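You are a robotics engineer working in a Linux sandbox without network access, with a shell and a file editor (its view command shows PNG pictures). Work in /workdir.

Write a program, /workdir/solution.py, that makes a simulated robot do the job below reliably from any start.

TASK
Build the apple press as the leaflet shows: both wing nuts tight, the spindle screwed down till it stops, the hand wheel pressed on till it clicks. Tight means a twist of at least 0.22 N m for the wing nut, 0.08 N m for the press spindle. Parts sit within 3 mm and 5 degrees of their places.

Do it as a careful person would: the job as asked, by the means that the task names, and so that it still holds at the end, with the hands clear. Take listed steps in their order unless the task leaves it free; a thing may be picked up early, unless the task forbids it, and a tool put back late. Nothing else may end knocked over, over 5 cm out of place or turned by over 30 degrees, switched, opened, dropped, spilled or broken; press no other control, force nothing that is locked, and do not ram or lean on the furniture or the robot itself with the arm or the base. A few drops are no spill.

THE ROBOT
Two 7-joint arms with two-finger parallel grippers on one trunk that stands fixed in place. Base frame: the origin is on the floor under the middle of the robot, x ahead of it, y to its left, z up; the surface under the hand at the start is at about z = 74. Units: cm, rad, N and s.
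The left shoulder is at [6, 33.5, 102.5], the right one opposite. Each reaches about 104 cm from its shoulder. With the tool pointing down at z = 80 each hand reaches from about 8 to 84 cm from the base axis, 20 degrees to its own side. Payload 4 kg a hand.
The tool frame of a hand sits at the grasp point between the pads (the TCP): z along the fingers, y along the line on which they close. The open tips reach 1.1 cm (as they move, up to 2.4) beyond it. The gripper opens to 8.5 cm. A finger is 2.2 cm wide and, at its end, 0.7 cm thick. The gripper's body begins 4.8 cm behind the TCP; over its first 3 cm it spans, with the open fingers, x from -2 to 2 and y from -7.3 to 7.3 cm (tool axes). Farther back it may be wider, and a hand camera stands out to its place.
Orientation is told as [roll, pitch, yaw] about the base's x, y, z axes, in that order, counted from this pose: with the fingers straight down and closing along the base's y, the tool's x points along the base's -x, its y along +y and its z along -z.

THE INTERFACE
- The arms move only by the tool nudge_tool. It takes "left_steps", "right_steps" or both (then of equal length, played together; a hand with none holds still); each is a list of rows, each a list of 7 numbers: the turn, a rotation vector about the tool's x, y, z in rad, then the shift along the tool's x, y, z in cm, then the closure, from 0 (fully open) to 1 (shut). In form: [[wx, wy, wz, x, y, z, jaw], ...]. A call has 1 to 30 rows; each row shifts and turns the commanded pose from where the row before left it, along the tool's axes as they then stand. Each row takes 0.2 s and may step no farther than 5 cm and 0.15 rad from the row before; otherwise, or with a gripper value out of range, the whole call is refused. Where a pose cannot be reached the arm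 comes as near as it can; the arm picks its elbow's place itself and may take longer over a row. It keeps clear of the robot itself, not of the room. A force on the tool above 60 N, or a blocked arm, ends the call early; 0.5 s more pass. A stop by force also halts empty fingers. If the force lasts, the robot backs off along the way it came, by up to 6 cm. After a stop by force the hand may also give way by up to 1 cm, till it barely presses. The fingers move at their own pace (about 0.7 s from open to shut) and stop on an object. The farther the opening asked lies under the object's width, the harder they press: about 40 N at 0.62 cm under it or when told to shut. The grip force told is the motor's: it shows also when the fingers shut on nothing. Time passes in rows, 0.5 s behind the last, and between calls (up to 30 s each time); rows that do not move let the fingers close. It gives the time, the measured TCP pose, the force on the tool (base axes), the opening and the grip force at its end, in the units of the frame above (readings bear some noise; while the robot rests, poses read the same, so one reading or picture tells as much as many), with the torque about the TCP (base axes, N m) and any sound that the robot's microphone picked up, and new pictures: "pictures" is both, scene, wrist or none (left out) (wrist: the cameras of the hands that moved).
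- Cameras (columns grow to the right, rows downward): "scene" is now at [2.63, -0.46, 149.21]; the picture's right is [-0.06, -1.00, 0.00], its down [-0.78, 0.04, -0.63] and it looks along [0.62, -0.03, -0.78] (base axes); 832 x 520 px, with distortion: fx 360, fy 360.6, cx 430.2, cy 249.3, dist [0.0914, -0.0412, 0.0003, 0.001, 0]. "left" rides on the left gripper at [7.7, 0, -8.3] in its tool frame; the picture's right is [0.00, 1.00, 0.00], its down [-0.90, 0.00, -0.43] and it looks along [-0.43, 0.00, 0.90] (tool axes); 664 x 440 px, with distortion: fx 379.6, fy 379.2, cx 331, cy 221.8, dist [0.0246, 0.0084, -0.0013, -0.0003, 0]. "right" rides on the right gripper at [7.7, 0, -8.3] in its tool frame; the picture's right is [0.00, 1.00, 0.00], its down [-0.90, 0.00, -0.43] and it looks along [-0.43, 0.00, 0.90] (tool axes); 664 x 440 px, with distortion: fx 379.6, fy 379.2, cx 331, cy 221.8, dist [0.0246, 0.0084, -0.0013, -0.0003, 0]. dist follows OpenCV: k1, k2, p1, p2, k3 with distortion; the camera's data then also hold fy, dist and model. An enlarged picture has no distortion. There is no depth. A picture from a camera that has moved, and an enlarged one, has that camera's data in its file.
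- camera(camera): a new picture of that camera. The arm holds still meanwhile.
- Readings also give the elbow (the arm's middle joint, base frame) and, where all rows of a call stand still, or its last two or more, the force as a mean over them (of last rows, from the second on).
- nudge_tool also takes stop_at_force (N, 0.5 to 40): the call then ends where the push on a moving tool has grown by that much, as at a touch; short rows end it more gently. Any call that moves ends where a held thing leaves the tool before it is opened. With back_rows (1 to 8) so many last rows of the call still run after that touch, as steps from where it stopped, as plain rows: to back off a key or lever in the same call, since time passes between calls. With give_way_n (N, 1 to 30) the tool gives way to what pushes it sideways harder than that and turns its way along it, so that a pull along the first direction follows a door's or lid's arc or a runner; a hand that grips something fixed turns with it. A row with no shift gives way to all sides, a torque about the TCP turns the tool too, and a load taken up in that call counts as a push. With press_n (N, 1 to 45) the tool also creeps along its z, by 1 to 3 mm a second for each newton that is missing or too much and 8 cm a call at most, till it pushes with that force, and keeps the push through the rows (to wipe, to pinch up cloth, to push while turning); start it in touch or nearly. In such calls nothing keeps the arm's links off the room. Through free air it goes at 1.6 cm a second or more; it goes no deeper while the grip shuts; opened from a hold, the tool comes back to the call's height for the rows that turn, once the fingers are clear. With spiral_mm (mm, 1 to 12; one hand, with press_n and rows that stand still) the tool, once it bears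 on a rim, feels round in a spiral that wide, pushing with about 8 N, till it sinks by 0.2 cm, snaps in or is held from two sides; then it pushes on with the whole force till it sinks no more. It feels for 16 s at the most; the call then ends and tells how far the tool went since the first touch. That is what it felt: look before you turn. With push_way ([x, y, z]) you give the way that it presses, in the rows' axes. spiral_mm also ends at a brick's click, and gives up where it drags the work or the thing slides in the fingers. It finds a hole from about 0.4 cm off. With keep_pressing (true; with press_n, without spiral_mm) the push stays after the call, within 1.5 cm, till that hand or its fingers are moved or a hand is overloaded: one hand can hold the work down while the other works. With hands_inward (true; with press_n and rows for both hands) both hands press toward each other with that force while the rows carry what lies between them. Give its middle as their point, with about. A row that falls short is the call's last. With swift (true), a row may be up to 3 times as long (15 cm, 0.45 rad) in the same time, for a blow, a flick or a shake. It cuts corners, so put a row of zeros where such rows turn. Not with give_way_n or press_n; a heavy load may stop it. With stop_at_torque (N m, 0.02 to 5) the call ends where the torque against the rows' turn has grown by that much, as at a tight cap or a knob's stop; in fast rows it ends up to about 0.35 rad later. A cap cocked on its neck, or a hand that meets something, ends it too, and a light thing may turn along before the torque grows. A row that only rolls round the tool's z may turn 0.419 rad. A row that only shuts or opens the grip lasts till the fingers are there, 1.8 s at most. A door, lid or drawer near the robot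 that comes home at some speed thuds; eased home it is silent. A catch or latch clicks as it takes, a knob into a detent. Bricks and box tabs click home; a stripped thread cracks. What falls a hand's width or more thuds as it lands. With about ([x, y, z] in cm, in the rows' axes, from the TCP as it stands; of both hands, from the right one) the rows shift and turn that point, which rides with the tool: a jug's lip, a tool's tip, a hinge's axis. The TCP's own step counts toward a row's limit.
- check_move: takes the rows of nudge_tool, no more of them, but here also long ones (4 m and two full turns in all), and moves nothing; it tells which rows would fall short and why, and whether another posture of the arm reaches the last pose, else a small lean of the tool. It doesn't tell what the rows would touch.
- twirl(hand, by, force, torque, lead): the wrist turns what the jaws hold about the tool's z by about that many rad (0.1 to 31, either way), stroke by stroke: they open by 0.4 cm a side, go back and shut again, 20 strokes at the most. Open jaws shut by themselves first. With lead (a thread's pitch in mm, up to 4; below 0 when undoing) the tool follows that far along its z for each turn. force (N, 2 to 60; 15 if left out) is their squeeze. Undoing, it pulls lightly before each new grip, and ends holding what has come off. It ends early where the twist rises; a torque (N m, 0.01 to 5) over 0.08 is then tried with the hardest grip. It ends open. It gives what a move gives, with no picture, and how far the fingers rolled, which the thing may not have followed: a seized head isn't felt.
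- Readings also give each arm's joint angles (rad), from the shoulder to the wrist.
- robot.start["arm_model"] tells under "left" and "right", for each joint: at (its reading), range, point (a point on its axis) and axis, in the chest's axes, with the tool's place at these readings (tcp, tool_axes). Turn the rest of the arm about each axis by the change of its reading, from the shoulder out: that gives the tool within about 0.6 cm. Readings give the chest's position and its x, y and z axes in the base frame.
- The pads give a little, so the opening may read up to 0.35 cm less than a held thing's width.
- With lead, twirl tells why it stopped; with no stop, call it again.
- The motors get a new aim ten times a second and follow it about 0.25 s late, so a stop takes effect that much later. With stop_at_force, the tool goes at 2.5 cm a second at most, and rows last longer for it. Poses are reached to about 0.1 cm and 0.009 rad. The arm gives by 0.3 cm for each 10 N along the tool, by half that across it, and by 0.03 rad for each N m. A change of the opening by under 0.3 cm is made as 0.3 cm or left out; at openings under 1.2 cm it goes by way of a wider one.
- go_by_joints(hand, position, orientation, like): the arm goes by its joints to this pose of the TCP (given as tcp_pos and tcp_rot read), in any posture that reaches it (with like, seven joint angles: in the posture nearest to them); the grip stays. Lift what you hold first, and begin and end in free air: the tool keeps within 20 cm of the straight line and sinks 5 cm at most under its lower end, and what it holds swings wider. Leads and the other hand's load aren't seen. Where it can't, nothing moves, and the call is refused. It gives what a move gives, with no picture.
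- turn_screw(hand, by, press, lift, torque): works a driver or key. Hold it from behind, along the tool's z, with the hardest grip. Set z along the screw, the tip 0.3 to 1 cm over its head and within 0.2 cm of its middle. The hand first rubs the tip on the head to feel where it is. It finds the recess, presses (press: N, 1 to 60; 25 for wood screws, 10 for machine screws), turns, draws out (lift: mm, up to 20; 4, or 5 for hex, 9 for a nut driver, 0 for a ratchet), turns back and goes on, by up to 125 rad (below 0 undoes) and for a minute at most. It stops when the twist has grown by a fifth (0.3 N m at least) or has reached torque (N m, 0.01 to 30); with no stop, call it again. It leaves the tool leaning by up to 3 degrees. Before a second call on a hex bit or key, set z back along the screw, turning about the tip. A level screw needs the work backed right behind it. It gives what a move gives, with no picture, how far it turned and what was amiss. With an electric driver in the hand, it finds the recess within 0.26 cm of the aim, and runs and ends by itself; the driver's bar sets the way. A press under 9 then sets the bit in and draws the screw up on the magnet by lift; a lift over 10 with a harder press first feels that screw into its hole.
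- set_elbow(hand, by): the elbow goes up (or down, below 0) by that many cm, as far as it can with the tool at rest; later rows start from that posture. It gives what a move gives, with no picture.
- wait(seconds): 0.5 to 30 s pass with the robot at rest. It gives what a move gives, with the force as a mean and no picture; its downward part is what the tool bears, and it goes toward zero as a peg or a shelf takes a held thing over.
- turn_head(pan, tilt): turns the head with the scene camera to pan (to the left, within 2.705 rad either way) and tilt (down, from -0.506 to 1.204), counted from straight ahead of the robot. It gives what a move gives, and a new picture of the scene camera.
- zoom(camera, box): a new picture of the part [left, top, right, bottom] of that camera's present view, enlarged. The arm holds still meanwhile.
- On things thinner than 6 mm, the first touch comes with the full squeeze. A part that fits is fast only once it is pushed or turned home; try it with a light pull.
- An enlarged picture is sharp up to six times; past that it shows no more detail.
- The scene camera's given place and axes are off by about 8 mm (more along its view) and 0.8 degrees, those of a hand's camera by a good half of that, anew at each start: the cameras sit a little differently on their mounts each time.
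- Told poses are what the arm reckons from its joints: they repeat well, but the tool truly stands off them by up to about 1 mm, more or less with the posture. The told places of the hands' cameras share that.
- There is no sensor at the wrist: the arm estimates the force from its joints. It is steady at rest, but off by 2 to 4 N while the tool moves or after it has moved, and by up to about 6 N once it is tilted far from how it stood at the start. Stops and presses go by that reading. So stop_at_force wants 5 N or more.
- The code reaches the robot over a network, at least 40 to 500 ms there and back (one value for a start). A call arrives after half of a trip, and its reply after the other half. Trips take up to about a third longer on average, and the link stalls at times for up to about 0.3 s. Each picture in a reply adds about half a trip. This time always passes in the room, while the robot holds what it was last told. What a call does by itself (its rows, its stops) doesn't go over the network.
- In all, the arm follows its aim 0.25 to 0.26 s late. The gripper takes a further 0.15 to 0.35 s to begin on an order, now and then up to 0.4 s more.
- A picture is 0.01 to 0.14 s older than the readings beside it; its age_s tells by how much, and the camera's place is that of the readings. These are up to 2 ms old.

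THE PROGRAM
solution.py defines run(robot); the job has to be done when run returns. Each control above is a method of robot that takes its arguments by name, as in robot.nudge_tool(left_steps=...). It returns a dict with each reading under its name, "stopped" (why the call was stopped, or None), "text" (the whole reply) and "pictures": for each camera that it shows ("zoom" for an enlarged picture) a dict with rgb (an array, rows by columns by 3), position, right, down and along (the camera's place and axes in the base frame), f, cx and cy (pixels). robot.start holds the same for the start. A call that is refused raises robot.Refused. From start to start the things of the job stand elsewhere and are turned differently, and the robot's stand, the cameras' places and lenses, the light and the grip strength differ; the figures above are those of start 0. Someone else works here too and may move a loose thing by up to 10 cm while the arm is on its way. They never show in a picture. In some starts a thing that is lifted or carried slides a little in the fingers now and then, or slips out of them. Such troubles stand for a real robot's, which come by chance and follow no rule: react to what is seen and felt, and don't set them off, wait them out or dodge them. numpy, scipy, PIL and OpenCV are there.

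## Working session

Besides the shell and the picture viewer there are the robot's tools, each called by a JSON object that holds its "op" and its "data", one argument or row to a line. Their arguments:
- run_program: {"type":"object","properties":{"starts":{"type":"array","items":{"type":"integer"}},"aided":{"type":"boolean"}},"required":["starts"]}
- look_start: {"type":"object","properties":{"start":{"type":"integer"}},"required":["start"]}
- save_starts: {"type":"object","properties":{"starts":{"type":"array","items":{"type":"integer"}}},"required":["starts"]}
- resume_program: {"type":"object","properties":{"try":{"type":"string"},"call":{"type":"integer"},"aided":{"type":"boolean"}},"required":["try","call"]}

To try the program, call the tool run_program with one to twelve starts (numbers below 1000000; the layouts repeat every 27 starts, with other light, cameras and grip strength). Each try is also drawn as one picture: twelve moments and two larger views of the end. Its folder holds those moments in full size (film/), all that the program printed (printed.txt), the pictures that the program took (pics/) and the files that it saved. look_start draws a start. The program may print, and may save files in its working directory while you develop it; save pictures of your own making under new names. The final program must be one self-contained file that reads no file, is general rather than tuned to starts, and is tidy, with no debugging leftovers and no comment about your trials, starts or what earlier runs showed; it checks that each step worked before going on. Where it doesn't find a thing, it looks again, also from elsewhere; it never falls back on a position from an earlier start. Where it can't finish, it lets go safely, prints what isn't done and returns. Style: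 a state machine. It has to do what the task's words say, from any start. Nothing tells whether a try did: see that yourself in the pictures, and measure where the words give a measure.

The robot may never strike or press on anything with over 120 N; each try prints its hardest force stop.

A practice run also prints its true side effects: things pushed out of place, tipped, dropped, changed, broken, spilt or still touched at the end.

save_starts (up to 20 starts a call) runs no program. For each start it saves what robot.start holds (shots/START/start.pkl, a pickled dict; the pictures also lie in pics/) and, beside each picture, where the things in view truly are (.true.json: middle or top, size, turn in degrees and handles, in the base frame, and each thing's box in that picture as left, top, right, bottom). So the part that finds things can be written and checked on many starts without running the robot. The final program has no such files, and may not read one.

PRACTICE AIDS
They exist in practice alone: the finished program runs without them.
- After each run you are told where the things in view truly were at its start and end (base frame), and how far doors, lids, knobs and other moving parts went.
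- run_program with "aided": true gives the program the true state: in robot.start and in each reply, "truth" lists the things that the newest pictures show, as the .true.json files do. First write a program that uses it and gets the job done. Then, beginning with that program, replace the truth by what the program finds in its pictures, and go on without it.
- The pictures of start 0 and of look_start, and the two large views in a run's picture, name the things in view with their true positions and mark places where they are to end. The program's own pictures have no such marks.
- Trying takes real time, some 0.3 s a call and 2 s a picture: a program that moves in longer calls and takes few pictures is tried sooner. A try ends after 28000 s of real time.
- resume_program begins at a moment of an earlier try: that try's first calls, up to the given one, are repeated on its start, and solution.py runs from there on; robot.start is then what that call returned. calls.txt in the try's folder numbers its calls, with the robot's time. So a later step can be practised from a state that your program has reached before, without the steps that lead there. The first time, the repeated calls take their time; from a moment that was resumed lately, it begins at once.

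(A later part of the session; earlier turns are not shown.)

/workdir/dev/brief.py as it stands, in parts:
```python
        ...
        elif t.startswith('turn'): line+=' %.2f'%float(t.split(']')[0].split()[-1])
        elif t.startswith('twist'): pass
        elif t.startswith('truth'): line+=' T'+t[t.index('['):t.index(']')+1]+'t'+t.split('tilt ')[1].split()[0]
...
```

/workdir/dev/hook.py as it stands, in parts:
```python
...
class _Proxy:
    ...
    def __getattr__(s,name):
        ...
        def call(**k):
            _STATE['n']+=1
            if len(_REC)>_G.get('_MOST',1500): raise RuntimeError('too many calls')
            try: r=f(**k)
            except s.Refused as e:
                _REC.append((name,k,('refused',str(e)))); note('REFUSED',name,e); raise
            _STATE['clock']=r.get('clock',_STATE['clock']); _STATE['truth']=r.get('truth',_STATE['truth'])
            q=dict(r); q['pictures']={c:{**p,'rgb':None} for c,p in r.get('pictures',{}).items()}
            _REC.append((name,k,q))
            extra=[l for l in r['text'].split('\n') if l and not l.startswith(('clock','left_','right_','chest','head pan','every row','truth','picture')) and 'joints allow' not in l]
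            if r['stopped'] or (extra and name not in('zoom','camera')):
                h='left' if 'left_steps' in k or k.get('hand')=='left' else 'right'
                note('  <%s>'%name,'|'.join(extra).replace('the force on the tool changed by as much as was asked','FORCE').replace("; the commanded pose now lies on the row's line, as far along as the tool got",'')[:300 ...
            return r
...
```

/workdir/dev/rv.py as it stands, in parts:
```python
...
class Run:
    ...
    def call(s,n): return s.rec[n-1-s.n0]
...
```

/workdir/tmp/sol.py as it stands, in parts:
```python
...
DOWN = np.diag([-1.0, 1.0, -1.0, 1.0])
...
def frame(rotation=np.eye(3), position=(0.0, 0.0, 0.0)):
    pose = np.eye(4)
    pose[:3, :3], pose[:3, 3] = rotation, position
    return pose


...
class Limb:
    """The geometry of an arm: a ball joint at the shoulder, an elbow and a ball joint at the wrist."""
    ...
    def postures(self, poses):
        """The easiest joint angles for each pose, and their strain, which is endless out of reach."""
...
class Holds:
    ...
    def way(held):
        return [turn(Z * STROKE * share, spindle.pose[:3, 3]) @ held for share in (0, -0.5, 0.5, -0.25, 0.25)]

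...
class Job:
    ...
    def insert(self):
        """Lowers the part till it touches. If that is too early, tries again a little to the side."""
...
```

{"op": "run_program", "data": {
  "starts": [2,6,8,9,11,13,3,0],
  "aided": true
}}

```text
start 2: the program ran to its end; ended at 277 s after 159 calls; force stops 0; side effects: none; picture: runs/021_start2/film.png
truly, at the start (base frame, cm): steel juice cup middle [54.3, -47.6, 75.8], turned 10.0 degrees; juice pan middle [71.0, -23.9, 75.3], turned -90.0 degrees; basket stave middle [50.0, 34.3, 79.1], turned -73.0 degrees; basket stave middle [51.1, 30.4, 79.1], turned -73.0 degrees; basket stave middle [52.3, 26.6, 79.1], turned -73.0 degrees; basket stave middle [53.4, 22.8, 79.1], turned -73.0 degrees; basket stave middle [54.6, 18.9, 79.1], turned -73.0 degrees; basket stave middle [54.7, 35.7, 79.1], turned -73.0 degrees; basket stave middle [55.9, 31.9, 79.1], turned -73.0 degrees; basket stave middle [57.1, 28.0, 79.1], turned -73.0 degrees; basket stave middle [58.2, 24.2, 79.1], turned -73.0 degrees; basket stave middle [59.4, 20.4, 79.1], turned -73.0 degrees; basket hoop middle [74.9, 22.0, 74.9], turned -93.0 degrees; pressing plate middle [86.0, 42.0, 78.3], turned 107.0 degrees; cross beam middle [50.4, -31.0, 75.0], turned -87.0 degrees; wing nut middle [59.7, -39.9, 74.7], turned -135.0 degrees
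truly, at the end (base frame, cm): steel juice cup middle [46.8, -47.9, 76.2], turned -41.0 degrees; juice pan middle [71.0, -23.9, 75.3], turned -90.0 degrees; basket stave middle [50.0, 34.3, 79.1], turned -73.0 degrees; basket stave middle [51.1, 30.4, 79.1], turned -73.0 degrees; basket stave middle [52.3, 26.6, 79.1], turned -73.0 degrees; basket stave middle [53.4, 22.8, 79.1], turned -73.0 degrees; basket stave middle [54.6, 18.9, 79.1], turned -73.0 degrees; basket stave middle [54.7, 35.7, 79.1], turned -73.0 degrees; basket stave middle [55.9, 31.9, 79.1], turned -73.0 degrees; basket stave middle [57.1, 28.0, 79.1], turned -73.0 degrees; basket stave middle [58.2, 24.2, 79.1], turned -73.0 degrees; basket stave middle [59.4, 20.4, 79.1], turned -73.0 degrees; basket hoop middle [74.9, 22.0, 74.9], turned -93.0 degrees; pressing plate middle [86.0, 42.0, 78.3], turned 107.0 degrees; cross beam middle [50.4, -31.0, 75.0], turned -87.0 degrees; wing nut middle [59.7, -39.9, 74.7], turned -135.0 degrees
Not done: cup, pan, stave, hoop, plate, beam, nut, spindle, wheel. Last trouble: the cup cannot be brought to its place.

start 6: the program ran to its end; ended at 2055 s after 1062 calls; force stops 0; side effects: none; picture: runs/021_start6/film.png
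truly, at the start (base frame, cm): steel juice cup middle [75.2, -28.3, 75.8], turned 11.0 degrees; juice pan middle [65.6, -13.5, 75.3], turned -102.0 degrees; basket stave middle [50.7, 49.0, 79.1], turned -59.0 degrees; basket stave middle [52.7, 45.6, 79.1], turned -59.0 degrees; basket stave middle [54.8, 42.2, 79.1], turned -59.0 degrees; basket stave middle [56.9, 38.8, 79.1], turned -59.0 degrees; basket stave middle [59.0, 35.4, 79.1], turned -59.0 degrees; basket stave middle [54.9, 51.6, 79.1], turned -59.0 degrees; basket stave middle [57.0, 48.2, 79.1], turned -59.0 degrees; basket stave middle [59.1, 44.8, 79.1], turned -59.0 degrees; basket stave middle [61.2, 41.4, 79.1], turned -59.0 degrees; basket stave middle [63.2, 38.0, 79.1], turned -59.0 degrees; basket hoop middle [80.8, 33.2, 74.9], turned -102.0 degrees; pressing plate middle [78.6, 50.6, 78.3], turned -42.0 degrees; cross beam middle [59.0, -42.2, 75.0], turned 171.0 degrees; wing nut middle [48.0, 4.4, 74.7], turned -179.0 degrees
truly, at the end (base frame, cm): steel juice cup middle [55.8, 10.1, 77.0], turned 9.0 degrees; juice pan middle [66.0, 9.9, 80.9], turned -91.0 degrees; basket stave middle [65.8, 14.8, 84.5], turned 18.0 degrees; basket stave middle [65.7, 4.9, 84.5], turned -18.0 degrees; basket stave middle [71.5, 6.7, 84.5], turned 53.0 degrees; basket stave middle [69.0, 14.8, 84.5], turned -19.0 degrees; basket stave middle [68.9, 4.8, 84.5], turned 17.0 degrees; basket stave middle [62.2, 9.9, 84.5], turned -91.0 degrees; basket stave middle [63.2, 12.9, 84.5], turned 54.0 degrees; basket stave middle [63.2, 6.8, 84.5], turned -55.0 degrees; basket stave middle [71.6, 12.8, 84.5], turned -54.0 degrees; basket stave middle [72.5, 9.8, 84.5], turned -91.0 degrees; basket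 hoop middle [67.5, 9.9, 88.5], turned -145.0 degrees; pressing plate middle [67.5, 10.0, 85.9], turned -102.0 degrees; cross beam middle [67.4, 9.9, 93.4], turned -90.0 degrees; wing nut middle [67.5, 20.1, 95.5], turned 109.0 degrees
Not done: wheel. Last trouble: the base or the wheel was not found.

start 8: the program ran to its end; ended at 1823 s after 925 calls; force stops 0; side effects: none; picture: runs/021_start8/film.png
truly, at the start (base frame, cm): steel juice cup middle [64.1, -52.5, 75.8], turned 102.0 degrees; juice pan middle [74.4, -27.8, 75.3], turned -87.0 degrees; basket stave middle [52.4, 29.0, 79.1], turned -98.0 degrees; basket stave middle [51.8, 25.0, 79.1], turned -98.0 degrees; basket stave middle [51.2, 21.1, 79.1], turned -98.0 degrees; basket stave middle [50.6, 17.1, 79.1], turned -98.0 degrees; basket stave middle [50.0, 13.2, 79.1], turned -98.0 degrees; basket stave middle [57.3, 28.3, 79.1], turned -98.0 degrees; basket stave middle [56.7, 24.3, 79.1], turned -98.0 degrees; basket stave middle [56.1, 20.3, 79.1], turned -98.0 degrees; basket stave middle [55.5, 16.4, 79.1], turned -98.0 degrees; basket stave middle [55.0, 12.4, 79.1], turned -98.0 degrees; basket hoop middle [70.3, 20.0, 74.9], turned 99.0 degrees; pressing plate middle [61.4, 39.0, 78.3], turned 108.0 degrees; cross beam middle [45.2, -29.4, 75.0], turned 90.0 degrees; wing nut middle [43.3, 8.2, 74.7], turned 108.0 degrees
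truly, at the end (base frame, cm): steel juice cup middle [55.9, -4.9, 77.0], turned -153.0 degrees; juice pan middle [66.1, -5.0, 80.9], turned -90.0 degrees; basket stave middle [62.4, -5.1, 84.5], turned -90.0 degrees; basket stave middle [63.3, -2.0, 84.5], turned -126.0 degrees; basket stave middle [65.9, -0.1, 84.5], turned -162.0 degrees; basket stave middle [71.8, -8.0, 84.5], turned -126.0 degrees; basket stave middle [69.2, -9.9, 84.5], turned -162.0 degrees; basket stave middle [71.7, -1.9, 84.5], turned -54.0 degrees; basket stave middle [72.8, -4.9, 84.5], turned -90.0 degrees; basket stave middle [63.3, -8.1, 84.5], turned -54.0 degrees; basket stave middle [66.0, -10.0, 84.5], turned 162.0 degrees; basket stave middle [69.1, -0.1, 84.5], turned -18.0 degrees; basket hoop middle [67.6, -5.0, 88.5], turned 11.0 degrees; pressing plate middle [67.7, -5.2, 85.9], turned 124.0 degrees; cross beam middle [67.5, -4.9, 93.4], turned 90.0 degrees; wing nut middle [67.5, -15.1, 95.5], turned 13.0 degrees
The apple press is built.

start 9: the program ran to its end; ended at 348 s after 183 calls; force stops 0; side effects: none; picture: runs/021_start9/film.png
truly, at the start (base frame, cm): steel juice cup middle [86.6, -24.8, 75.8], turned -158.0 degrees; juice pan middle [71.6, -12.8, 75.3], turned -89.0 degrees; basket stave middle [49.1, 43.1, 79.1], turned -97.0 degrees; basket stave middle [48.6, 39.1, 79.1], turned -97.0 degrees; basket stave middle [48.1, 35.2, 79.1], turned -97.0 degrees; basket stave middle [47.6, 31.2, 79.1], turned -97.0 degrees; basket stave middle [47.1, 27.2, 79.1], turned -97.0 degrees; basket stave middle [54.1, 42.5, 79.1], turned -97.0 degrees; basket stave middle [53.6, 38.5, 79.1], turned -97.0 degrees; basket stave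 middle [53.1, 34.5, 79.1], turned -97.0 degrees; basket stave middle [52.6, 30.6, 79.1], turned -97.0 degrees; basket stave middle [52.1, 26.6, 79.1], turned -97.0 degrees; basket hoop middle [67.3, 30.2, 74.9], turned -7.0 degrees; pressing plate middle [67.5, 47.0, 78.3], turned -23.0 degrees; cross beam middle [46.5, -20.8, 75.0], turned -89.0 degrees; wing nut middle [48.1, -2.5, 74.7], turned 20.0 degrees
truly, at the end (base frame, cm): steel juice cup middle [55.8, 10.1, 77.0], turned -158.0 degrees; juice pan middle [66.1, 10.1, 80.9], turned -89.0 degrees; basket stave middle [49.2, 43.1, 79.1], turned -97.0 degrees; basket stave middle [48.6, 39.2, 79.1], turned -97.0 degrees; basket stave middle [48.1, 35.2, 79.1], turned -97.0 degrees; basket stave middle [47.6, 31.2, 79.1], turned -97.0 degrees; basket stave middle [47.1, 27.2, 79.1], turned -97.0 degrees; basket stave middle [72.7, 10.2, 84.5], turned 90.0 degrees; basket stave middle [53.5, 38.4, 79.1], turned -97.0 degrees; basket stave middle [53.1, 34.5, 79.1], turned -97.0 degrees; basket stave middle [52.6, 30.6, 79.1], turned -97.0 degrees; basket stave middle [52.1, 26.6, 79.1], turned -97.0 degrees; basket hoop middle [67.3, 30.2, 74.9], turned -7.0 degrees; pressing plate middle [67.5, 47.0, 78.3], turned -23.0 degrees; cross beam middle [46.5, -20.8, 75.0], turned -89.0 degrees; wing nut middle [48.1, -2.5, 74.7], turned 20.0 degrees
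Not done: stave, hoop, plate, beam, nut, spindle, wheel. Last trouble: the left hand was stopped on its way.

start 11: the program ran to its end; ended at 2456 s after 1116 calls; force stops 0; side effects: none; picture: runs/021_start11/film.png
truly, at the start (base frame, cm): steel juice cup middle [52.3, -36.7, 75.8], turned 77.0 degrees; juice pan middle [73.1, -12.5, 75.3], turned -94.0 degrees; basket stave middle [52.8, 50.8, 79.1], turned -89.0 degrees; basket stave middle [52.9, 46.8, 79.1], turned -89.0 degrees; basket stave middle [53.0, 42.8, 79.1], turned -89.0 degrees; basket stave middle [53.1, 38.8, 79.1], turned -89.0 degrees; basket stave middle [53.2, 34.8, 79.1], turned -89.0 degrees; basket stave middle [57.8, 50.9, 79.1], turned -89.0 degrees; basket stave middle [57.9, 46.9, 79.1], turned -89.0 degrees; basket stave middle [58.0, 42.9, 79.1], turned -89.0 degrees; basket stave middle [58.1, 38.9, 79.1], turned -89.0 degrees; basket stave middle [58.1, 34.9, 79.1], turned -89.0 degrees; basket hoop middle [78.0, 30.6, 74.9], turned -96.0 degrees; pressing plate middle [75.5, 49.3, 78.3], turned -149.0 degrees; cross beam middle [48.4, -17.1, 75.0], turned 99.0 degrees; wing nut middle [57.5, -21.9, 74.7], turned 168.0 degrees
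truly, at the end (base frame, cm): steel juice cup middle [55.9, 10.0, 77.0], turned 137.0 degrees; juice pan middle [66.2, 10.0, 80.9], turned -90.0 degrees; basket stave middle [71.8, 13.1, 84.5], turned 126.0 degrees; basket stave middle [63.4, 7.0, 84.5], turned 126.0 degrees; basket stave middle [69.2, 15.0, 84.5], turned 162.0 degrees; basket stave middle [66.1, 15.0, 84.5], turned -162.0 degrees; basket stave middle [72.8, 10.0, 84.5], turned 90.0 degrees; basket stave middle [71.8, 7.0, 84.5], turned -126.0 degrees; basket stave middle [66.0, 5.1, 84.5], turned 162.0 degrees; basket stave middle [62.4, 10.1, 84.5], turned 90.0 degrees; basket stave middle [63.4, 13.1, 84.5], turned -126.0 degrees; basket hoop middle [67.7, 10.0, 88.5], turned -126.0 degrees; pressing plate middle [67.7, 10.2, 85.9], turned 166.0 degrees; cross beam middle [67.6, 9.9, 93.4], turned 90.0 degrees; wing nut middle [67.5, 20.1, 95.5], turned 48.0 degrees; wing nut middle [67.5, -0.1, 95.5], turned -6.0 degrees
Not done: wheel. Last trouble: the base or the wheel was not found.

start 13: the program ran to its end; ended at 638 s after 328 calls; force stops 0; side effects: none; picture: runs/021_start13/film.png
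truly, at the start (base frame, cm): steel juice cup middle [58.3, -27.5, 75.8], turned -136.0 degrees; juice pan middle [72.2, -14.1, 75.3], turned -92.0 degrees; basket stave middle [53.0, 42.3, 79.1], turned -92.0 degrees; basket stave middle [52.9, 38.3, 79.1], turned -92.0 degrees; basket stave middle [52.7, 34.3, 79.1], turned -92.0 degrees; basket stave middle [52.6, 30.3, 79.1], turned -92.0 degrees; basket stave middle [52.4, 26.3, 79.1], turned -92.0 degrees; basket stave middle [58.0, 42.1, 79.1], turned -92.0 degrees; basket stave middle [57.9, 38.1, 79.1], turned -92.0 degrees; basket stave middle [57.7, 34.1, 79.1], turned -92.0 degrees; basket stave middle [57.6, 30.1, 79.1], turned -92.0 degrees; basket stave middle [57.4, 26.1, 79.1], turned -92.0 degrees; basket hoop middle [71.1, 35.7, 74.9], turned 92.0 degrees; pressing plate middle [74.6, 54.8, 78.3], turned -111.0 degrees; cross beam middle [48.4, -16.0, 75.0], turned -93.0 degrees; wing nut middle [70.9, -37.7, 74.7], turned 64.0 degrees
truly, at the end (base frame, cm): steel juice cup middle [55.8, 10.0, 77.0], turned 134.0 degrees; juice pan middle [66.2, 10.0, 80.9], turned -90.0 degrees; basket stave middle [71.8, 7.0, 84.5], turned -126.0 degrees; basket stave middle [66.0, 5.1, 84.5], turned 162.0 degrees; basket stave middle [52.7, 34.3, 79.1], turned -92.0 degrees; basket stave middle [52.6, 30.3, 79.1], turned -92.0 degrees; basket stave middle [52.4, 26.3, 79.1], turned -92.0 degrees; basket stave middle [69.1, 5.1, 84.5], turned -162.0 degrees; basket stave middle [69.1, 15.0, 84.5], turned 162.0 degrees; basket stave middle [71.8, 13.1, 84.5], turned -54.0 degrees; basket stave middle [57.6, 29.2, 79.2], turned -92.0 degrees; basket stave middle [72.7, 10.1, 84.5], turned -90.0 degrees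; basket hoop middle [71.1, 35.7, 74.9], turned 92.0 degrees; pressing plate middle [74.6, 54.8, 78.3], turned -111.0 degrees; cross beam middle [48.4, -16.0, 75.0], turned -93.0 degrees; wing nut middle [70.9, -37.7, 74.7], turned 64.0 degrees
Not done: stave, hoop, plate, beam, nut, spindle, wheel. Last trouble: the right hand was stopped on its way.

start 3: the program ran to its end; ended at 2150 s after 1185 calls; force stops 0; side effects: none; picture: runs/021_start3/film.png
truly, at the start (base frame, cm): steel juice cup middle [59.5, -41.0, 75.8], turned -164.0 degrees; juice pan middle [75.4, -21.4, 75.3], turned -90.0 degrees; basket stave middle [52.2, 42.8, 79.1], turned -83.0 degrees; basket stave middle [52.7, 38.9, 79.1], turned -83.0 degrees; basket stave middle [53.2, 34.9, 79.1], turned -83.0 degrees; basket stave middle [53.7, 30.9, 79.1], turned -83.0 degrees; basket stave middle [54.2, 26.9, 79.1], turned -83.0 degrees; basket stave middle [57.2, 43.4, 79.1], turned -83.0 degrees; basket stave middle [57.7, 39.5, 79.1], turned -83.0 degrees; basket stave middle [58.2, 35.5, 79.1], turned -83.0 degrees; basket stave middle [58.7, 31.5, 79.1], turned -83.0 degrees; basket stave middle [59.2, 27.6, 79.1], turned -83.0 degrees; basket hoop middle [71.0, 25.8, 74.9], turned 84.0 degrees; pressing plate middle [81.9, 43.3, 78.3], turned -59.0 degrees; cross beam middle [53.5, -13.7, 75.0], turned 94.0 degrees; wing nut middle [60.4, -12.6, 74.7], turned 170.0 degrees
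truly, at the end (base frame, cm): steel juice cup middle [60.9, 5.0, 77.0], turned -120.0 degrees; juice pan middle [71.0, 4.9, 80.9], turned -90.0 degrees; basket stave middle [70.8, 9.8, 84.5], turned 18.0 degrees; basket stave middle [70.7, -0.1, 84.5], turned -18.0 degrees; basket stave middle [76.6, 7.9, 84.5], turned -54.0 degrees; basket stave middle [76.6, 1.8, 84.5], turned -126.0 degrees; basket stave middle [77.6, 4.9, 84.5], turned -90.0 degrees; basket stave middle [68.2, 8.0, 84.5], turned -126.0 degrees; basket stave middle [67.2, 4.9, 84.5], turned -90.0 degrees; basket stave middle [68.2, 1.8, 84.5], turned -54.0 degrees; basket stave middle [74.0, 9.9, 84.5], turned -18.0 degrees; basket hoop middle [72.4, 5.0, 88.5], turned 70.0 degrees; pressing plate middle [72.3, 5.0, 85.9], turned -90.0 degrees; cross beam middle [72.5, 4.9, 93.4], turned 90.0 degrees; wing nut middle [72.5, 15.1, 95.5], turned 57.0 degrees; wing nut middle [72.5, -5.1, 95.5], turned 44.0 degrees
Not done: wheel. Last trouble: the right hand was stopped on its way.

start 0: the program ran to its end; ended at 1817 s after 1053 calls; force stops 0; side effects: none; picture: runs/021_start0/film.png
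truly, at the start (base frame, cm): steel juice cup middle [59.2, -59.5, 75.8], turned 124.0 degrees; juice pan middle [70.5, -29.8, 75.3], turned -86.0 degrees; basket stave middle [51.0, 35.5, 79.1], turned -88.0 degrees; basket stave middle [51.1, 31.5, 79.1], turned -88.0 degrees; basket stave middle [51.2, 27.5, 79.1], turned -88.0 degrees; basket stave middle [51.3, 23.5, 79.1], turned -88.0 degrees; basket stave middle [51.5, 19.5, 79.1], turned -88.0 degrees; basket stave middle [56.0, 35.7, 79.1], turned -88.0 degrees; basket stave middle [56.1, 31.7, 79.1], turned -88.0 degrees; basket stave middle [56.2, 27.7, 79.1], turned -88.0 degrees; basket stave middle [56.3, 23.7, 79.1], turned -88.0 degrees; basket stave middle [56.5, 19.7, 79.1], turned -88.0 degrees; basket hoop middle [72.4, 20.5, 74.9], turned -164.0 degrees; pressing plate middle [70.4, 44.2, 78.3], turned 41.0 degrees; cross beam middle [56.2, -33.4, 75.0], turned 89.0 degrees; wing nut middle [80.3, -2.1, 74.7], turned 66.0 degrees
truly, at the end (base frame, cm): steel juice cup middle [55.9, -5.0, 77.0], turned -132.0 degrees; juice pan middle [66.0, -5.0, 80.9], turned -90.0 degrees; basket stave middle [65.7, -0.1, 84.5], turned 18.0 degrees; basket stave middle [65.8, -10.0, 84.5], turned -18.0 degrees; basket stave middle [71.6, -2.0, 84.5], turned -54.0 degrees; basket stave middle [71.6, -8.1, 84.5], turned -126.0 degrees; basket stave middle [69.0, -10.0, 84.5], turned -162.0 degrees; basket stave middle [62.2, -5.0, 84.5], turned -90.0 degrees; basket stave middle [63.1, -2.0, 84.5], turned 54.0 degrees; basket stave middle [63.2, -8.1, 84.5], turned 126.0 degrees; basket stave middle [68.9, -0.1, 84.5], turned -18.0 degrees; basket stave middle [72.6, -5.1, 84.5], turned -90.0 degrees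; basket hoop middle [67.4, -5.1, 88.5], turned -178.0 degrees; pressing plate middle [67.6, -5.3, 85.9], turned 38.0 degrees; cross beam middle [67.5, -4.9, 93.4], turned 90.0 degrees; wing nut middle [67.5, -15.1, 95.5], turned 90.0 degrees
The apple press is built.
```

```bash
cd /workdir
for s in 2 9 13; do python3 dev/brief.py 021_start$s | cut -c1-1500; done
```

```text
# 021_start2
 |15 >> survey
32 cup R0/0 c.99 c.99 |41 <nudge_tool> stopped in row 5 (right hand): the held thing left the tool F [0.4 -0.2 -1.3] T [0.05 0.03 -0.01] |41 !! TROUBLE in carry : the right hand was stopped on its way |42 >> search c.03 |50 !! TROUBLE in choose : the cup cannot be brought to its place |50 >> survey |68 !! TROUBLE in choose : the cup cannot be brought to its place |68 >> survey |86 !! TROUBLE in choose : the cup cannot be brought to its place |86 >> survey |104 !! TROUBLE in choose : the cup cannot be brought to its place |104 >> survey |122 !! TROUBLE in choose : the cup cannot be brought to its place |122 >> survey |140 !! TROUBLE in choose : the cup cannot be brought to its place |140 >> survey |158 !! TROUBLE in choose : the cup cannot be brought to its place |158 >> finish
# 021_start9
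 |16 >> survey |33 >> survey
51 cup R28/28 c.98 c.94 c.88 b.78 i-0.02 c.93 T[0.02 0.03 0.]t0
70 pan R15/15 p.96 p.89 p.87 b.81 i0.02 p.91 T[-0.02 -0.04 0.]t0
90 sta L28/28 s.81 s.95 s.65 p.88 i0.06 s.82 T[-0.05 0.13 0.]t0
110 sta L12/12 s.83 s.87 |121 <nudge_tool> left hand out of reach, approached as far as the arm can: row 11 (row 11: joint 1 at its end (1 is at the shoulder);  |121 !! TROUBLE in carry : the left hand was stopped on its way s.55 i-0.00 s.59 T[-0.07 -0.06 -0.05]t0
132 sta L12/12 s.86 s.79 |141 <nudge_tool> left hand out of reach, approached as far as the arm can: row 9 (row 9: joint 1 at its end (1 is at the shoulder); sh |141 !! TROUBLE in carry : the left hand was stopped on its way s.52 i0.03 s.65 T[-0.11 -0.05 -0.02]t1
152 sta L12/12 s.83 s.82 |161 <nudge_tool> left hand out of reach, approached as far as the arm can: row 10 (row 10: joint 1 at its end (1 is at the shoulder);  |161 !! TROUBLE in carry : the left hand was stopped on its way s.66 i-0.07 s.80 T[-0.14 -0.05 -0.08]t0
172 sta L12/12 |173 <nudge_tool> left hand out of reach, approached as far as the arm can: row 15 (row 15: joint 3, 7 at its end (1 is at the shoulder |173 !! TROUBLE in approach : the left hand was stopped on its way
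174 sta L12/12 |175 <nudge_tool> left hand out of reach, approached as far as the arm can: row 1 (row 1: joint 3, 7 at its end (1 is at the shoulder); |175 !! TROUBLE in approach : the left hand was stopped on its way
176 sta L12/12 |177 <nudge_tool> left hand out of reach, approached as far as the arm can: row 1 (row 1: joint 3, 7 at its end (1 is at the shoulder); |177 !! TROUBLE in approach : the left hand was stopped on its way
178 sta L12/12 |179 <nudge_tool> left hand out of reach, approached as far as the arm can: row 1 (row 1: joint 3, 7 at its end (1 is at the shoulder); |179 !! TROUBLE in approach : the left hand was stopped on its way
180 sta L12/12 |181 <nudge_tool> left hand out of reach, approached as far as the arm can: row 1 (row 1: joint 3, 7 at its end (1 is at the shoulder); |181 !! TROUBLE in approach : the left hand was stopped on its way |182 >> finish
# 021_start13
 |16 >> survey
33 cup R0/0 c.98 c.99 c.94 b.76 i-0.00 c.95 T[-0.05 0.06 0.]t0
52 pan R15/15 p.95 p.06 |58 !! TROUBLE in grasp : the pan is not between the fingers |60 >> search p.05
69 pan R22/22 p.91 p.92 p.85 b.94 i0.07 p.89 T[0.15 0.08 0.]t0
88 sta L28/28 s.93 s.91 s.83 p.74 i-0.06 s.90 T[-0.06 0.08 0.]t0
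107 sta L12/12 s.94 s.85 s.86 p.68 i0.31 s.87 T[-0.20 -0.01 0.]t0
134 sta L4/4 s.94 s.84 s.69 p.89 i0.05 s.79 T[-0.15 0.01 0.]t0
153 sta L12/12 s.91 s.95 s.63 p.85 i0.01 s.80 T[-0.16 -0.06 0.]t0
174 sta L12/12 s.98 s.92 s.88 p.88 i-0.01 s.84 T[0.04 0.03 0.]t0
196 sta L4/4 s.62 s.85 s.81 p.81 i-0.05 s.77 T[0.00 0.04 0.]t0
215 sta L0/0 s.98 s.87 |223 <nudge_tool> stopped in row 4 (left hand): the held thing left the tool F [1.3 1.4 -0.5] T [-0.14 0.38 -0.05] |223 !! TROUBLE in carry : the left hand was stopped on its way |224 >> search s.24 |232 !! TROUBLE in choose : the stave cannot be brought to its place |232 >> survey |249 !! TROUBLE in choose : the stave cannot be brought to its place |249 >> survey |267 !! TROUBLE in choose : the stave cannot be brought to its place |267 >> survey |285 !! TROUBLE in choose : the stave cannot be brought to its place |285 >> survey |298 <nudge_tool> the right upper arm leant on something, up to 37 N|hardest press of base, trunk or arm so far: 35 N|stops so far: 1|s |298 !! TROUBLE in survey : the right hand was stopped on its way |298 >> survey |299 <nudge_tool> hardest press of base, trunk or arm so far: 35 N|stops so far: 1 F [3.1 0.8 -0.2] T [-0.02 0.19 0.27] |300 <nudge_tool> hardest press of base, trunk or arm so far: 35 N|stops so far: 1 F [-1.2 0.8 0.5] T [-0.09 -0.11 0.01] |302 <nudge_tool> hardest press of base, trunk or arm so far: 35 N|stops so far: 1 F [-0.6 1.1 -1.] T [-0.05 -0.09 -0.03] |304 <nudge_tool> hardest press of base, trunk or arm so far: 35 N|stops so far: 1 F [0.7 2.3 0.1] T [-0.29 0.1 -0.16] |306 <nudge_tool> hardest press of base, trunk or arm so far: 35 N|stops so far: 1 F [0.9 0. -1.3] T [0.03 0.18 -0.1] |308 <nudge_tool> hardest press of base, trunk or arm so far: 35 N|stops so far: 1 F [1.8 -1.4 0.1] T [0.25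 0.24 0.12] |309 <
```

```bash
cd /workdir && sed -i "s/elif t.startswith('twist'): pass/elif t.startswith('twist') or t.startswith('<nudge_tool> hardest press'): pass/" dev/brief.py && sed -i "s/'every row','truth','picture'/'every row','truth','picture','hardest press','stops so far'/" dev/hook.py && python3 dev/brief.py 021_start13 299 | cut -c1-700; for s in 6 11 3; do python3 dev/brief.py 021_start$s | cut -c1-900; done
```

```text
# 021_start13
 |316 !! TROUBLE in choose : the stave cannot be brought to its place |316 >> survey |327 <nudge_tool> the right upper arm leant on something, up to 121 N|hardest press of base, trunk or arm so far: 115 N|stops so far: 2 |327 !! TROUBLE in survey : the right hand was stopped on its way |327 >> finish |328 <nudge_tool> the right upper arm leant on something, up to 59 N|hardest press of base, trunk or arm so far: 115 N|stops so far: 2 
# 021_start6
 |16 >> survey
33 cup R8/8 c.99 c.00 c.95 b.68 i0.04 c.95 T[-0.13 -0.05 0.]t0
53 pan L15/15 p.92 p.90 p.86 b.85 i0.00 p.88 T[-0.06 0.06 0.]t0
73 sta L34/34 s.86 s.96 s.89 p.74 i0.05 s.96 T[-0.08 0.21 0.]t0
92 sta L12/12 s.86 s.91 s.88 p.77 i0.05 s.97 T[-0.15 0.01 0.]t0
112 sta L4/4 s.84 s.94 s.75 p.93 i0.08 s.82 T[-0.06 0.08 0.]t0
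131 sta L12/12 s.79 s.94 s.87 p.81 i0.02 s.90 T[-0.09 -0.12 0.]t0
152 sta L12/12 s.98 s.92 s.82 p.88 i0.09 s.96 T[-0.00 0.03 0.]t0
173 sta L8/8 s.94 s.95 s.79 p.88 i0.07 s.95 T[-0.11 0.08 0.]t0
193 sta L0/0 s.81 s.89 s.77 p.95 i-0.15 s.94 T[-0.14 0.01 0.]t0
212 sta L4/4 s.92 s.87 s.64 p.83 i-0.04 s.90 T[-0.06 0.16 0.]t0
232 sta L0/0 s.82 s.89 s.68 p.94 i-0.03 s.89 T[-0.04 -0.05 0.]t0
251 sta L0/0 s.82 s.87 s.71 p.59 i0.03 s.91 T[0.04 0.18 0.]t0
272 hoo L15/15 h.94 h.97 h.78 p.67 i0.07 h.85 T[0.22 0.21 0.]t0
292 pla L22/22 p.88 p.85 p.87 h.56 i0.07 p.56 T[-0.15 0.34 -0.05]t0
313 bea R40/40 b.00 b.98 b.84 b.73 i0.01 b.90 T[-0.05 -0.06 0.05]t0
340 nut R24/66 n.89 n.93 n.93 b.92 i0.25 n.91 T[-0.18 9.90 -2.72]t0 {left lean 8} 21.11 21.05 20.83 20.94 20.91 20.78 20.57 20.53 20.58 20.61 20.52 20.44 20.22 tq |489 <nudge_tool> stopped in row 1 (left hand): the held thing left the tool F [0.4 0. 0.3] T [0.05 0.16 0.04] |509 <nudge_tool> stopped in row 3 (left hand): the held thing left the tool F [-0.3 -0.3 -0.6] T [0.01 -0.18 0.24] 20.20
509 nut R20/70 n.89 n.91 n.93 b.90 i0.08 n.90 T[0.03 -0.01 -0.06]t0 {left lean 0} 21.10 20.86 21.01 20.73 20.68 20.80 20.85 20.68 20.67 20.59 20.59 20.55 tq |653 <nudge_tool> stopped in row 1 (left hand): the held thing left the tool F [-0.8 -0.8 0.8] T [0.11 0.01 0.23] |666 <nudge_tool> stopped in row 2 (left hand): the held thing left the tool F [0.2 0. 1.2] T [0.11 0.1 0.21] 20.39
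667 spi R22/61 s.62 s.64 s.77 b.94 i0.13 s.80 T[-0.00 -0.20 -2.89]t0 s.76 {left lean 22} 17.54 17.40 17.32 17.28 17.23 17.18 17.17 17.11 17.05 17.00 17.01 16.89 16.87 16.83 16.81 16.78 16.70 16.63 16.62 16.57 16.56 16.53 16.46 tq 16.44
869 whe R28/28 w.99 w.78 w.84 s.50 i0.07 w.94 T[-0.09 -0.12 -5.96]t0 |894 !! TROUBLE in press_wheel : the fingers did not meet the wheel |895 >> search b.77 w.39 |903 >> survey w.56 |923 !! TROUBLE in press_wheel : the fingers did not meet the wheel |924 >> search b.79 w.37 |932 >> survey w.63 |952 !! TROUBLE in press_wheel : the fingers did not meet the wheel |953 >> search b.77 w.42 |961 >> survey w.00 |978 !! TROUBLE in choose : the base or the wheel was not found |978 >> survey w.52 |996 !! TROUBLE in choose : the base or the wheel was not found |996 >> survey w.65 |1017 !! TROUBLE in press_wheel : the fingers did not meet the wheel |1018 >> search b.78 w.41 |1026 >> survey w.00 |1043 !! TROUBLE in choose : the base or the wheel was not found |1043 >> survey w.49 |1061 !! TROUBLE in choose : the base or the wheel was not found |1061 >> finish
# 021_start11
 |16 >> survey
33 cup R8/8 c.97 c.99 c.89 b.77 i-0.24 c.98 T[-0.07 0.13 0.]t0
52 pan R15/15 p.91 p.87 p.83 b.72 i0.01 p.89 T[0.05 0.10 0.]t0
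71 sta L34/34 s.79 s.94 s.89 p.88 i0.03 s.87 |90 !! TROUBLE in inspect : the stave does not sit right
91 sta L15/15 s.83 s.96 s.86 p.85 i0.28 s.81 |107 !! TROUBLE in inspect : the stave does not sit right
108 sta L28/28 s.85 s.97 s.95 p.82 i0.43 s.91 |124 !! TROUBLE in inspect : the stave does not sit right
125 sta R34/34 s.81 s.85 s.97 p.85 i0.37 s.77 T[-0.09 -0.01 0.]t0
144 sta L12/12 s.82 s.85 s.78 p.86 i0.04 s.90 T[-0.22 0.08 0.]t0
164 sta L4/4 s.85 s.86 s.87 p.91 i0.01 s.83 T[0.03 0.06 0.]t0
184 sta L12/12 s.85 s.97 s.56 p.88 i0.00 s.88 T[-0.13 0.00 0.]t0
204 sta L12/12 s.82 s.95 s.62 p.94 i0.10 s.64 T[-0.15 0.01 0.]t0
225 sta L8/8 s.83 s.84 s.55 p.87 i0.11 s.86 T[-0.15 0.09 0.]t0
245 sta L0/0 s.82 s.91 s.72 p.93 i0.02 s.87 T[-0.10 0.02 0.]t0
263 sta L4/4 s.81 s.95 s.75 p.94 i0.03 s.89 T[-0.07 0.08 0.]t0
283 sta L0/0 s.88 s.91 s.72 p.84 i-0.03 s.86 T[-0.22 -0.04 0.]t0
301 sta L0/0 s.94 s.96 s.73 p.88 i0.09 s.85 T[-0.07 0.02 0.]t0
321 hoo L8/8 h.98 h.98 h.87 p.64 i0.18 h.92 T[0.08 0.01 0.]t0
341 pla L15/15 p.84 p.72 p.90 h.56 i0.04 p.57 T[-0.13 0.27 -0.05]t0
362 bea L22/22 b.99 b.97 b.87 b.74 i0.11 b.92 T[0.05 -0.05 0.05]t0
382 nut R24/66 n.83 n.06 |389 !! TROUBLE in grasp : the nut is not between the fingers |391 >> search n.01
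400 nut* R24/24 n.82 n.78 n.73 i-0.04 n.73 T[3.80 -6.91 2.25]t0
419 nut L24/66 n.84 n.89 n.92 b.72 i0.22 n.90 T[0.06 9.96 -3.04]t0 {left lean 8} 21.26 21.14 21.07 20.99 20.93 20.85 20.82 20.74 20.70 20.72 20.65 20.59 tq |572 <nudge_tool> stopped in row 2 (left hand): the held thing left the tool F [-0.3 1.4 0.5] T [-0.1 0.07 0.02] |578 <nudge_tool> stopped in row 2 (left hand): the held thing left the tool F [-0.6 3.2 2.6] T [-0.38 0.02 0.06] 20.58 tq |595 <nudge_tool> stopped in row 2 (left hand): the held thing left the tool F [-1.6 3.1 1.2] T [-0.44 -0.11 0.04] 20.54
596 nut* R3/4 n.79 n.81 n.89 i-0.07 n.81 T[0.00 0.05 0.03]t90
614 nut R36/54 n.91 n.94 n.85 b.76 i0.02 n.75 T[-0.19 0.13 0.26]t0 {left lean 0} 21.14 21.18 21.14 21.08 21.03 20.98 20.81 20.70 20.65 20.62 20.53 20.46 tq |759 <nudge_tool> stopped in row 1 (left hand): the held thing left the tool F [-0.4 2.5 3.1] T [-0.18 0.03 0.05] |772 <nudge_tool> stopped in row 2 (left hand): the held thing left the tool F [-2.3 3.7 2.] T [-0.44 -0.32 0.1] 20.52
773 spi R40/43 s.57 s.70 s.76 b.86 i0.10 s.76 T[-0.13 0.07 -2.77]t0 s.76 {left lean 22} 17.70 17.69 17.68 17.62 17.58 17.55 17.52 17.48 17.41 17.37 17.34 17.28 17.26 17.18 17.17 17.11 17.11 17.06 17.03 16.98 16.97 16.89 16.83 tq 16.81
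971 whe R34/34 w.69 w.98 w.88 s.42 i-0.15 w.80 T[-0.15 -0.00 -5.95]t0 |996 <nudge_tool> heard: snap F [-1.9 4.1 25.3] T [-0.47 0.23 0.08] |996 pressed -0.14 w.42 |999 !! TROUBLE in press_wheel : the wheel has not gone home |1002 !! TROUBLE in press_wheel : the fingers did not meet the wheel |1003 >> search b.79 w.33 |1011 >> survey w.58 |1031 !! TROUBLE in press_wheel : the fingers did not meet the wheel |1032 >> search b.82 w.35 |1040 >> survey w.54 |1057 !! TROUBLE in choose : the base or the wheel was not found |1057 >> survey w.00 |1075 !! TROUBLE in choose : the base or the wheel was not found |1075 >> survey w.56 |1096 !! TROUBLE in press_wheel : the fingers did not meet the wheel |1097 >> search b.79 w.34 |1105 >> survey |1115 <nudge_tool> the right upper arm leant on something, up to 127 N|hardest press of base, trunk or arm so far: 123 N|stops so far: 1 |1115 !! TROUBLE in surve
# 021_start3
 |16 >> survey
33 spi* R32/32 s.40 s.71 s.76 i-0.06 s.59 T[-2.85 -9.01 0.69]t0
52 cup R8/8 c.98 c.97 c.94 b.56 i-0.04 c.98 T[-0.04 0.06 0.]t0
72 pan R15/15 p.91 p.81 p.75 b.76 i0.04 p.87 T[-0.16 -0.00 0.]t0
93 sta R32/32 s.97 s.85 s.98 p.80 i0.80 s.81 T[0.03 0.09 0.]t0
111 sta L32/32 s.97 s.83 s.90 p.71 i0.85 s.96 T[0.02 0.29 0.]t0
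131 sta L12/12 s.95 s.94 s.76 p.84 i0.07 s.78 T[-0.15 0.14 0.]t0
151 sta* L15/15 s.93 s.89 s.79 p.70 i0.39 s.95 T[0.00 0.19 -0.08]t0
170 sta L46/46 s.98 s.95 s.97 p.96 i0.71 s.85 T[-0.00 0.10 0.]t1
189 sta L15/15 s.94 s.97 s.65 p.81 i0.03 s.90 T[-0.04 0.19 0.]t0
209 sta L15/15 s.88 s.97 s.67 p.62 i0.09 s.84 T[-0.17 0.07 0.]t0
228 sta L12/12 s.95 s.85 s.61 p.81 i-0.03 s.85 T[-0.17 -0.05 0.]t0
246 sta L12/12 s.95 s.96 s.61 p.79 i0.16 s.86 T[-0.08 0.18 0.]t0
264 sta L8/8 s.80 s.90 s.79 p.53 i0.02 s.94 T[-0.00 0.13 0.]t0
282 sta L8/8 s.90 s.92 s.60 p.74 i-0.04 s.82 T[0.12 0.25 0.]t0
300 hoo L15/15 h.98 h.96 h.84 p.72 i0.00 h.85 T[0.11 0.32 0.]t0
321 pla L22/22 p.93 p.86 p.77 h.73 i-0.06 p.53 T[-0.17 0.17 -0.05]t0
342 bea L34/34 b.00 b.97 b.87 b.74 i0.02 b.86 T[0.10 0.20 0.05]t0
362 nut R20/70 n.86 n.87 n.89 b.83 i0.02 n.84 T[-0.11 10.07 -2.68]t0 {right lean 12} 21.04 20.96 20.85 20.80 20.73 20.67 20.65 20.58 20.56 20.48 20.36 20.30 tq |503 <nudge_tool> stopped in row 2 (right hand): the held thing left the tool F [0.3 1.5 -0.7] T [-0.36 -0.14 -0.01] |509 <nudge_tool> stopped in row 2 (right hand): the held thing left the tool F [0.6 1.5 -1.] T [-0.3 -0.05 -0.14] |517 <nudge_tool> stopped in row 2 (right hand): the held thing left the tool F [0.7 1.4 -0.9] T [-0.24 -0.06 0.04] |522 <nudge_tool> stopped in row 1 (right hand): the held thing left the tool F [0. 1.7 -0.1] T [0.59 0.16 0.23] 20.26
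524 nut R20/70 n.86 n.90 n.90 b.71 i0.10 n.89 T[-0.15 0.03 0.03]t0 {left lean 6} 21.14 |557 !! TROUBLE in turn_nut : the nut is not seen where it should be |558 >> search {left lean 6} 21.00 |577 !! TROUBLE in turn_nut : the nut is not seen where it should be |578 >> search {left lean 6} 20.83 |597 !! TROUBLE in turn_nut : the nut is not seen where it should be |598 >> search {left lean 6} 20.83 20.75 20.64 20.40 20.37 20.41 20.41 20.33 |693 <nudge_tool> stopped in row 2 (left hand): the held thing left the tool F [-1.6 1.7 -2.2] T [-0.36 -0.22 0.05] 20.24 tq |703 <nudge_tool> stopped in row 1 (left hand): the held thing left the tool F [-1.2 0.6 -1.4] T [-0.23 -0.36 0.17] |704 <nudge_tool> stopped in row 2 (left hand): the held thing left the tool F [0.2 1.2 0.1] T [-0.24 0.04 0.17] |705 <nudge_tool> stopped in row 1 (left hand): the held thing left the tool F [0.6 0.6 -0.7] T [-0.22 0.
717 spi R22/61 s.62 s.61 s.75 b.72 i0.07 s.81 T[-0.05 -0.11 -2.77]t0 s.82 {left lean 34} 17.62 17.57 tq 17.55 17.52 17.47 tq |808 !! TROUBLE in turn_spindle : the spindle has jammed above the plate {left lean 34} tq |831 !! TROUBLE in turn_spindle : the spindle has jammed above the plate {left lean 34} 17.36 tq |851 !! TROUBLE in turn_spindle : the spindle has jammed above the plate {left lean 34} 17.31 tq 17.29 17.26 17.20 tq 17.15 17.15 tq |946 !! TROUBLE in turn_spindle : the spindle has jammed above the plate {left lean 34} tq 17.05 16.98 tq |995 !! TROUBLE in turn_spindle : the spindle has jammed above the plate {left lean 34} 16.94 16.91 16.85 tq 16.83
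1029 whe R46/46 w.62 w.98 w.89 s.71 i0.14 w.70 T[-0.17 0.00 -6.10]t0 |1061 !! TROUBLE in press_wheel : the fingers did not meet the wheel |1062 >> search b.66 w.46 |1070 >> survey w.55 |1087 !! TROUBLE in choose : the base or the wheel was not found |1087 >> survey w.59 |1105 !! TROUBLE in choose : the base or the wheel was not found |1105 >> survey w.65 |1123 !! TROUBLE in choose : the base or the wheel was not found |1123 >> survey w.58 |1147 <nudge_tool> heard: snap F [-4.9 3.2 35.] T [-0.15 0.19 0.23] |1147 pressed -0.15 w.34 |1150 !! TROUBLE in press_wheel : the wheel is not seen where it should be |1151 >> search b.81 w.50 |1159 >> survey |1171 <nudge_tool> the right upper arm leant on something, up to 62 N|hardest press of base, trunk or arm so far: 61 N|stops so far: 1|s |1171 !! TROUBLE in survey : the right hand was stopped on its way |1171 !! TROUBLE in choose : the base or th
```

```bash
cd /workdir && cat > tmp/t4.py <<'E'
import sys; sys.path.insert(0,'/workdir/dev')
from rv import *
R=Run(sys.argv[1]); side=sys.argv[2]; lo,hi=int(sys.argv[3]),int(sys.argv[4]); L=Limb(side,R.start)
if len(sys.argv)>5: print(np.array(R.start['arm_model'][side]['range']).T)
last=None
for n in range(lo,hi):
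    name,k,r=R.call(n)
    if not isinstance(r,dict) or not (side+'_steps' in k or k.get('hand')==side): continue
    q=np.array(r[side+'_joint angles'])
    if last is not None and np.abs(q-last).max()<0.2 and not r['stopped']: continue
    last=q; T=frame(Rotation.from_euler('xyz',r[side+'_tcp_rot']).as_matrix(),r[side+'_tcp_pos'])@DOWN
    print(n,len(k.get(side+'_steps',[])),T[:3,3].round(),'el',np.round(r[side+'_elbow']),'q',q.round(1),'want',L.postures(T)[0][0].round(1),'S' if r['stopped'] else '')
E
python3 tmp/t4.py 021_start9 left 1 176 r; grep -m2 "out of reach" runs/021_start9/log.txt
```

```text
[[-3.054 -2.199 -3.054  0.035 -3.054 -2.042 -3.054]
 [ 3.054  2.199  3.054  2.531  3.054  2.042  3.054]]
1 4 [ 49.  32. 110.] el [ 24.  50. 137.] q [-0.7  0.6 -1.4  1.3  0.6  1.7  2.5] want [-0.7  0.6 -1.4  1.3  0.6  1.7  2.6] 
3 0 [ 43.  51. 111.] el [  3.  32. 144.] q [-0.6 -0.1 -0.   1.8 -0.1  1.   0.3] want [-0.5 -0.1 -0.   1.8 -0.1  1.   0.3] 
17 5 [ 49.  48. 105.] el [  9.  35. 144.] q [-0.5  0.1 -0.   1.9 -0.3  0.8  0.6] want [-0.5  0.1  0.   1.9 -0.3  0.8  0.6] 
19 7 [ 74.  48. 106.] el [ 31.  40. 136.] q [-0.3  0.7  0.   1.  -0.2  1.1  0.3] want [-0.3  0.7  0.   1.  -0.1  1.1  0.3] 
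21 9 [ 75.  13. 105.] el [ 31.  23. 135.] q [ 0.4  0.7  0.2  0.9  0.   1.1 -0.3] want [ 0.3  0.7  0.   0.9  0.2  1.1 -0.4] 
23 7 [ 49.  13. 105.] el [ 11.  30. 144.] q [ 0.8  0.1  0.2  1.8  0.3  0.8 -0.7] want [ 0.6  0.1 -0.   1.8  0.3  0.9 -0.8] 
25 11 [ 43.  51. 111.] el [  1.  35. 144.] q [ 0.2 -0.1  0.7  1.8  0.   1.   0.2] want [-0.5 -0.1 -0.   1.8 -0.1  1.   0.3] 
35 4 [ 46.  51. 105.] el [  9.  33. 144.] q [ 0.2  0.1  0.9  1.9 -0.4  0.9  0.9] want [-0.6  0.1  0.   1.9 -0.3  0.8  0.8] 
37 8 [ 71.  51. 105.] el [ 32.  33. 135.] q [ 0.   0.7  0.8  1.1 -0.7  1.2  0.7] want [-0.3  0.6  0.   1.1 -0.2  1.   0.4] 
39 9 [ 71.  16. 105.] el [ 27.  15. 134.] q [ 0.8  0.7  0.9  1.1 -0.6  1.1  0.1] want [ 0.3  0.6  0.   1.1  0.2  1.  -0.4] 
41 7 [ 46.  16. 105.] el [  6.  30. 144.] q [ 2.   0.   1.5  1.9  0.2  0.8 -0.6] want [ 0.6  0.  -0.   1.9  0.3  0.8 -0.7] 
43 10 [ 43.  51. 111.] el [ -1.  53. 139.] q [ 1.2 -0.6  1.1  1.8  0.7  1.2 -0.5] want [-0.5 -0.1 -0.   1.8 -0.1  1.   0.3] 
92 10 [54. 38. 92.] el [ 31.  39. 136.] q [ 2.8 -0.7  2.4  1.7  1.   1.3 -2.3] want [ 0.6  0.6  0.7  1.7  0.1  0.9 -1.6] 
100 25 [ 69.  14. 108.] el [ 43.  39. 122.] q [ 3.  -1.1  1.5  0.5  0.9  1.8  1. ] want [ 0.1  0.9  0.   0.5 -0.5  1.7  1.4] 
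102 4 [73. 11. 92.] el [ 46.  41. 113.] q [ 2.9 -1.3  1.5  0.7  1.   1.5  1. ] want [ 0.1  1.   0.   0.7 -0.5  1.4  1.5] 
105 25 [73. 11. 90.] el [ 46.  41. 111.] q [ 2.9 -1.4  1.6  0.8  1.   1.5  1. ] want [ 0.1  1.1  0.   0.7 -0.5  1.3  1.6] S
111 3 [ 72.  15. 103.] el [ 44.  40. 118.] q [ 2.9 -1.2  1.5  0.5  1.   1.7  1.1] want [ 0.1  1.   0.   0.5 -0.5  1.6  1.5] 
112 24 [49. 42. 99.] el [ 21.  46. 140.] q [ 2.3 -0.5  2.1  1.7  0.7  1.3 -1.9] want [-0.1  0.3  0.   1.7  0.2  1.1 -1.5] 
115 3 [49. 43. 88.] el [ 26.  49. 136.] q [ 2.4 -0.7  2.2  1.9  0.9  1.  -2. ] want [-0.1  0.5  0.   1.8  0.3  0.8 -1.6] 
121 13 [ 65.  15. 107.] el [ 40.  34. 127.] q [ 3.1 -1.   1.7  0.9  1.2  1.8 -1.3] want [ 0.4  0.7  0.   0.8  0.2  1.5 -0.9] 
123 10 [49. 44. 95.] el [ 25.  59. 130.] q [ 2.2 -0.9  1.6  1.8  1.1  1.5 -2.2] want [-0.1  0.4  0.   1.7  0.2  1.  -1.5] 
127 24 [49. 44. 85.] el [ 29.  60. 125.] q [ 2.2 -1.   1.8  1.9  1.2  1.4 -2.3] want [-0.1  0.5  0.   1.9  0.3  0.7 -1.6] S
133 4 [54. 37. 94.] el [ 32.  54. 128.] q [ 2.4 -0.9  1.7  1.6  1.1  1.5 -2.3] want [ 0.   0.5 -0.   1.6  0.2  1.  -1.6] 
141 11 [ 65.  15. 106.] el [ 40.  34. 127.] q [ 3.1 -1.   1.7  0.9  1.2  1.8 -1.4] want [ 0.4  0.7  0.   0.9  0.2  1.5 -1. ] 
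143 8 [54. 39. 95.] el [ 30.  55. 129.] q [ 2.4 -0.9  1.7  1.6  1.1  1.6 -2.2] want [ 0.   0.5  0.   1.6  0.2  1.1 -1.6] 
147 24 [54. 39. 85.] el [ 34.  56. 124.] q [ 2.4 -1.1  1.8  1.7  1.2  1.4 -2.4] want [ 0.   0.6  0.   1.7  0.3  0.8 -1.6] S
160 4 [49. 40. 95.] el [ 27.  56. 131.] q [ 2.3 -0.9  1.6  1.8  1.   1.5 -2.3] want [-0.   0.4  0.   1.7  0.2  1.  -1.6] 
161 12 [66. 13. 99.] el [ 43.  35. 123.] q [ 3.1 -1.1  1.7  1.   1.3  1.7 -1.4] want [ 0.4  0.7 -0.   1.   0.2  1.3 -1. ] 
163 9 [49. 40. 95.] el [ 28.  57. 129.] q [ 2.3 -0.9  1.6  1.8  1.1  1.6 -2.3] want [-0.   0.4  0.   1.7  0.2  1.  -1.6] 
167 24 [49. 40. 85.] el [ 32.  59. 124.] q [ 2.3 -1.1  1.7  1.9  1.2  1.4 -2.5] want [-0.   0.5  0.   1.9  0.3  0.7 -1.7] S
173 27 [51. 35. 94.] el [ 29.  34. 138.] q [ 3.  -0.6  3.1  1.4  0.1  1.3 -3.1] want [-0.6  0.8 -1.1  1.4  0.6  1.5  2.6] 
[121 241]   <nudge_tool> left hand out of reach, approached as far as the arm can: row 11 (row 11: joint 1 at its end (1 is at the shoulder); short by 1.6 cm and 0.035 rad) F [-1.1 -0.7 -0.9] T [-0.04 -0.15  0.02]
[141 273]   <nudge_tool> left hand out of reach, approached as far as the arm can: row 9 (row 9: joint 1 at its end (1 is at the shoulder); short by 1.8 cm and 0.052 rad) F [-0.7 -0.7 -1.1] T [-0.01 -0.05 -0.01]
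```

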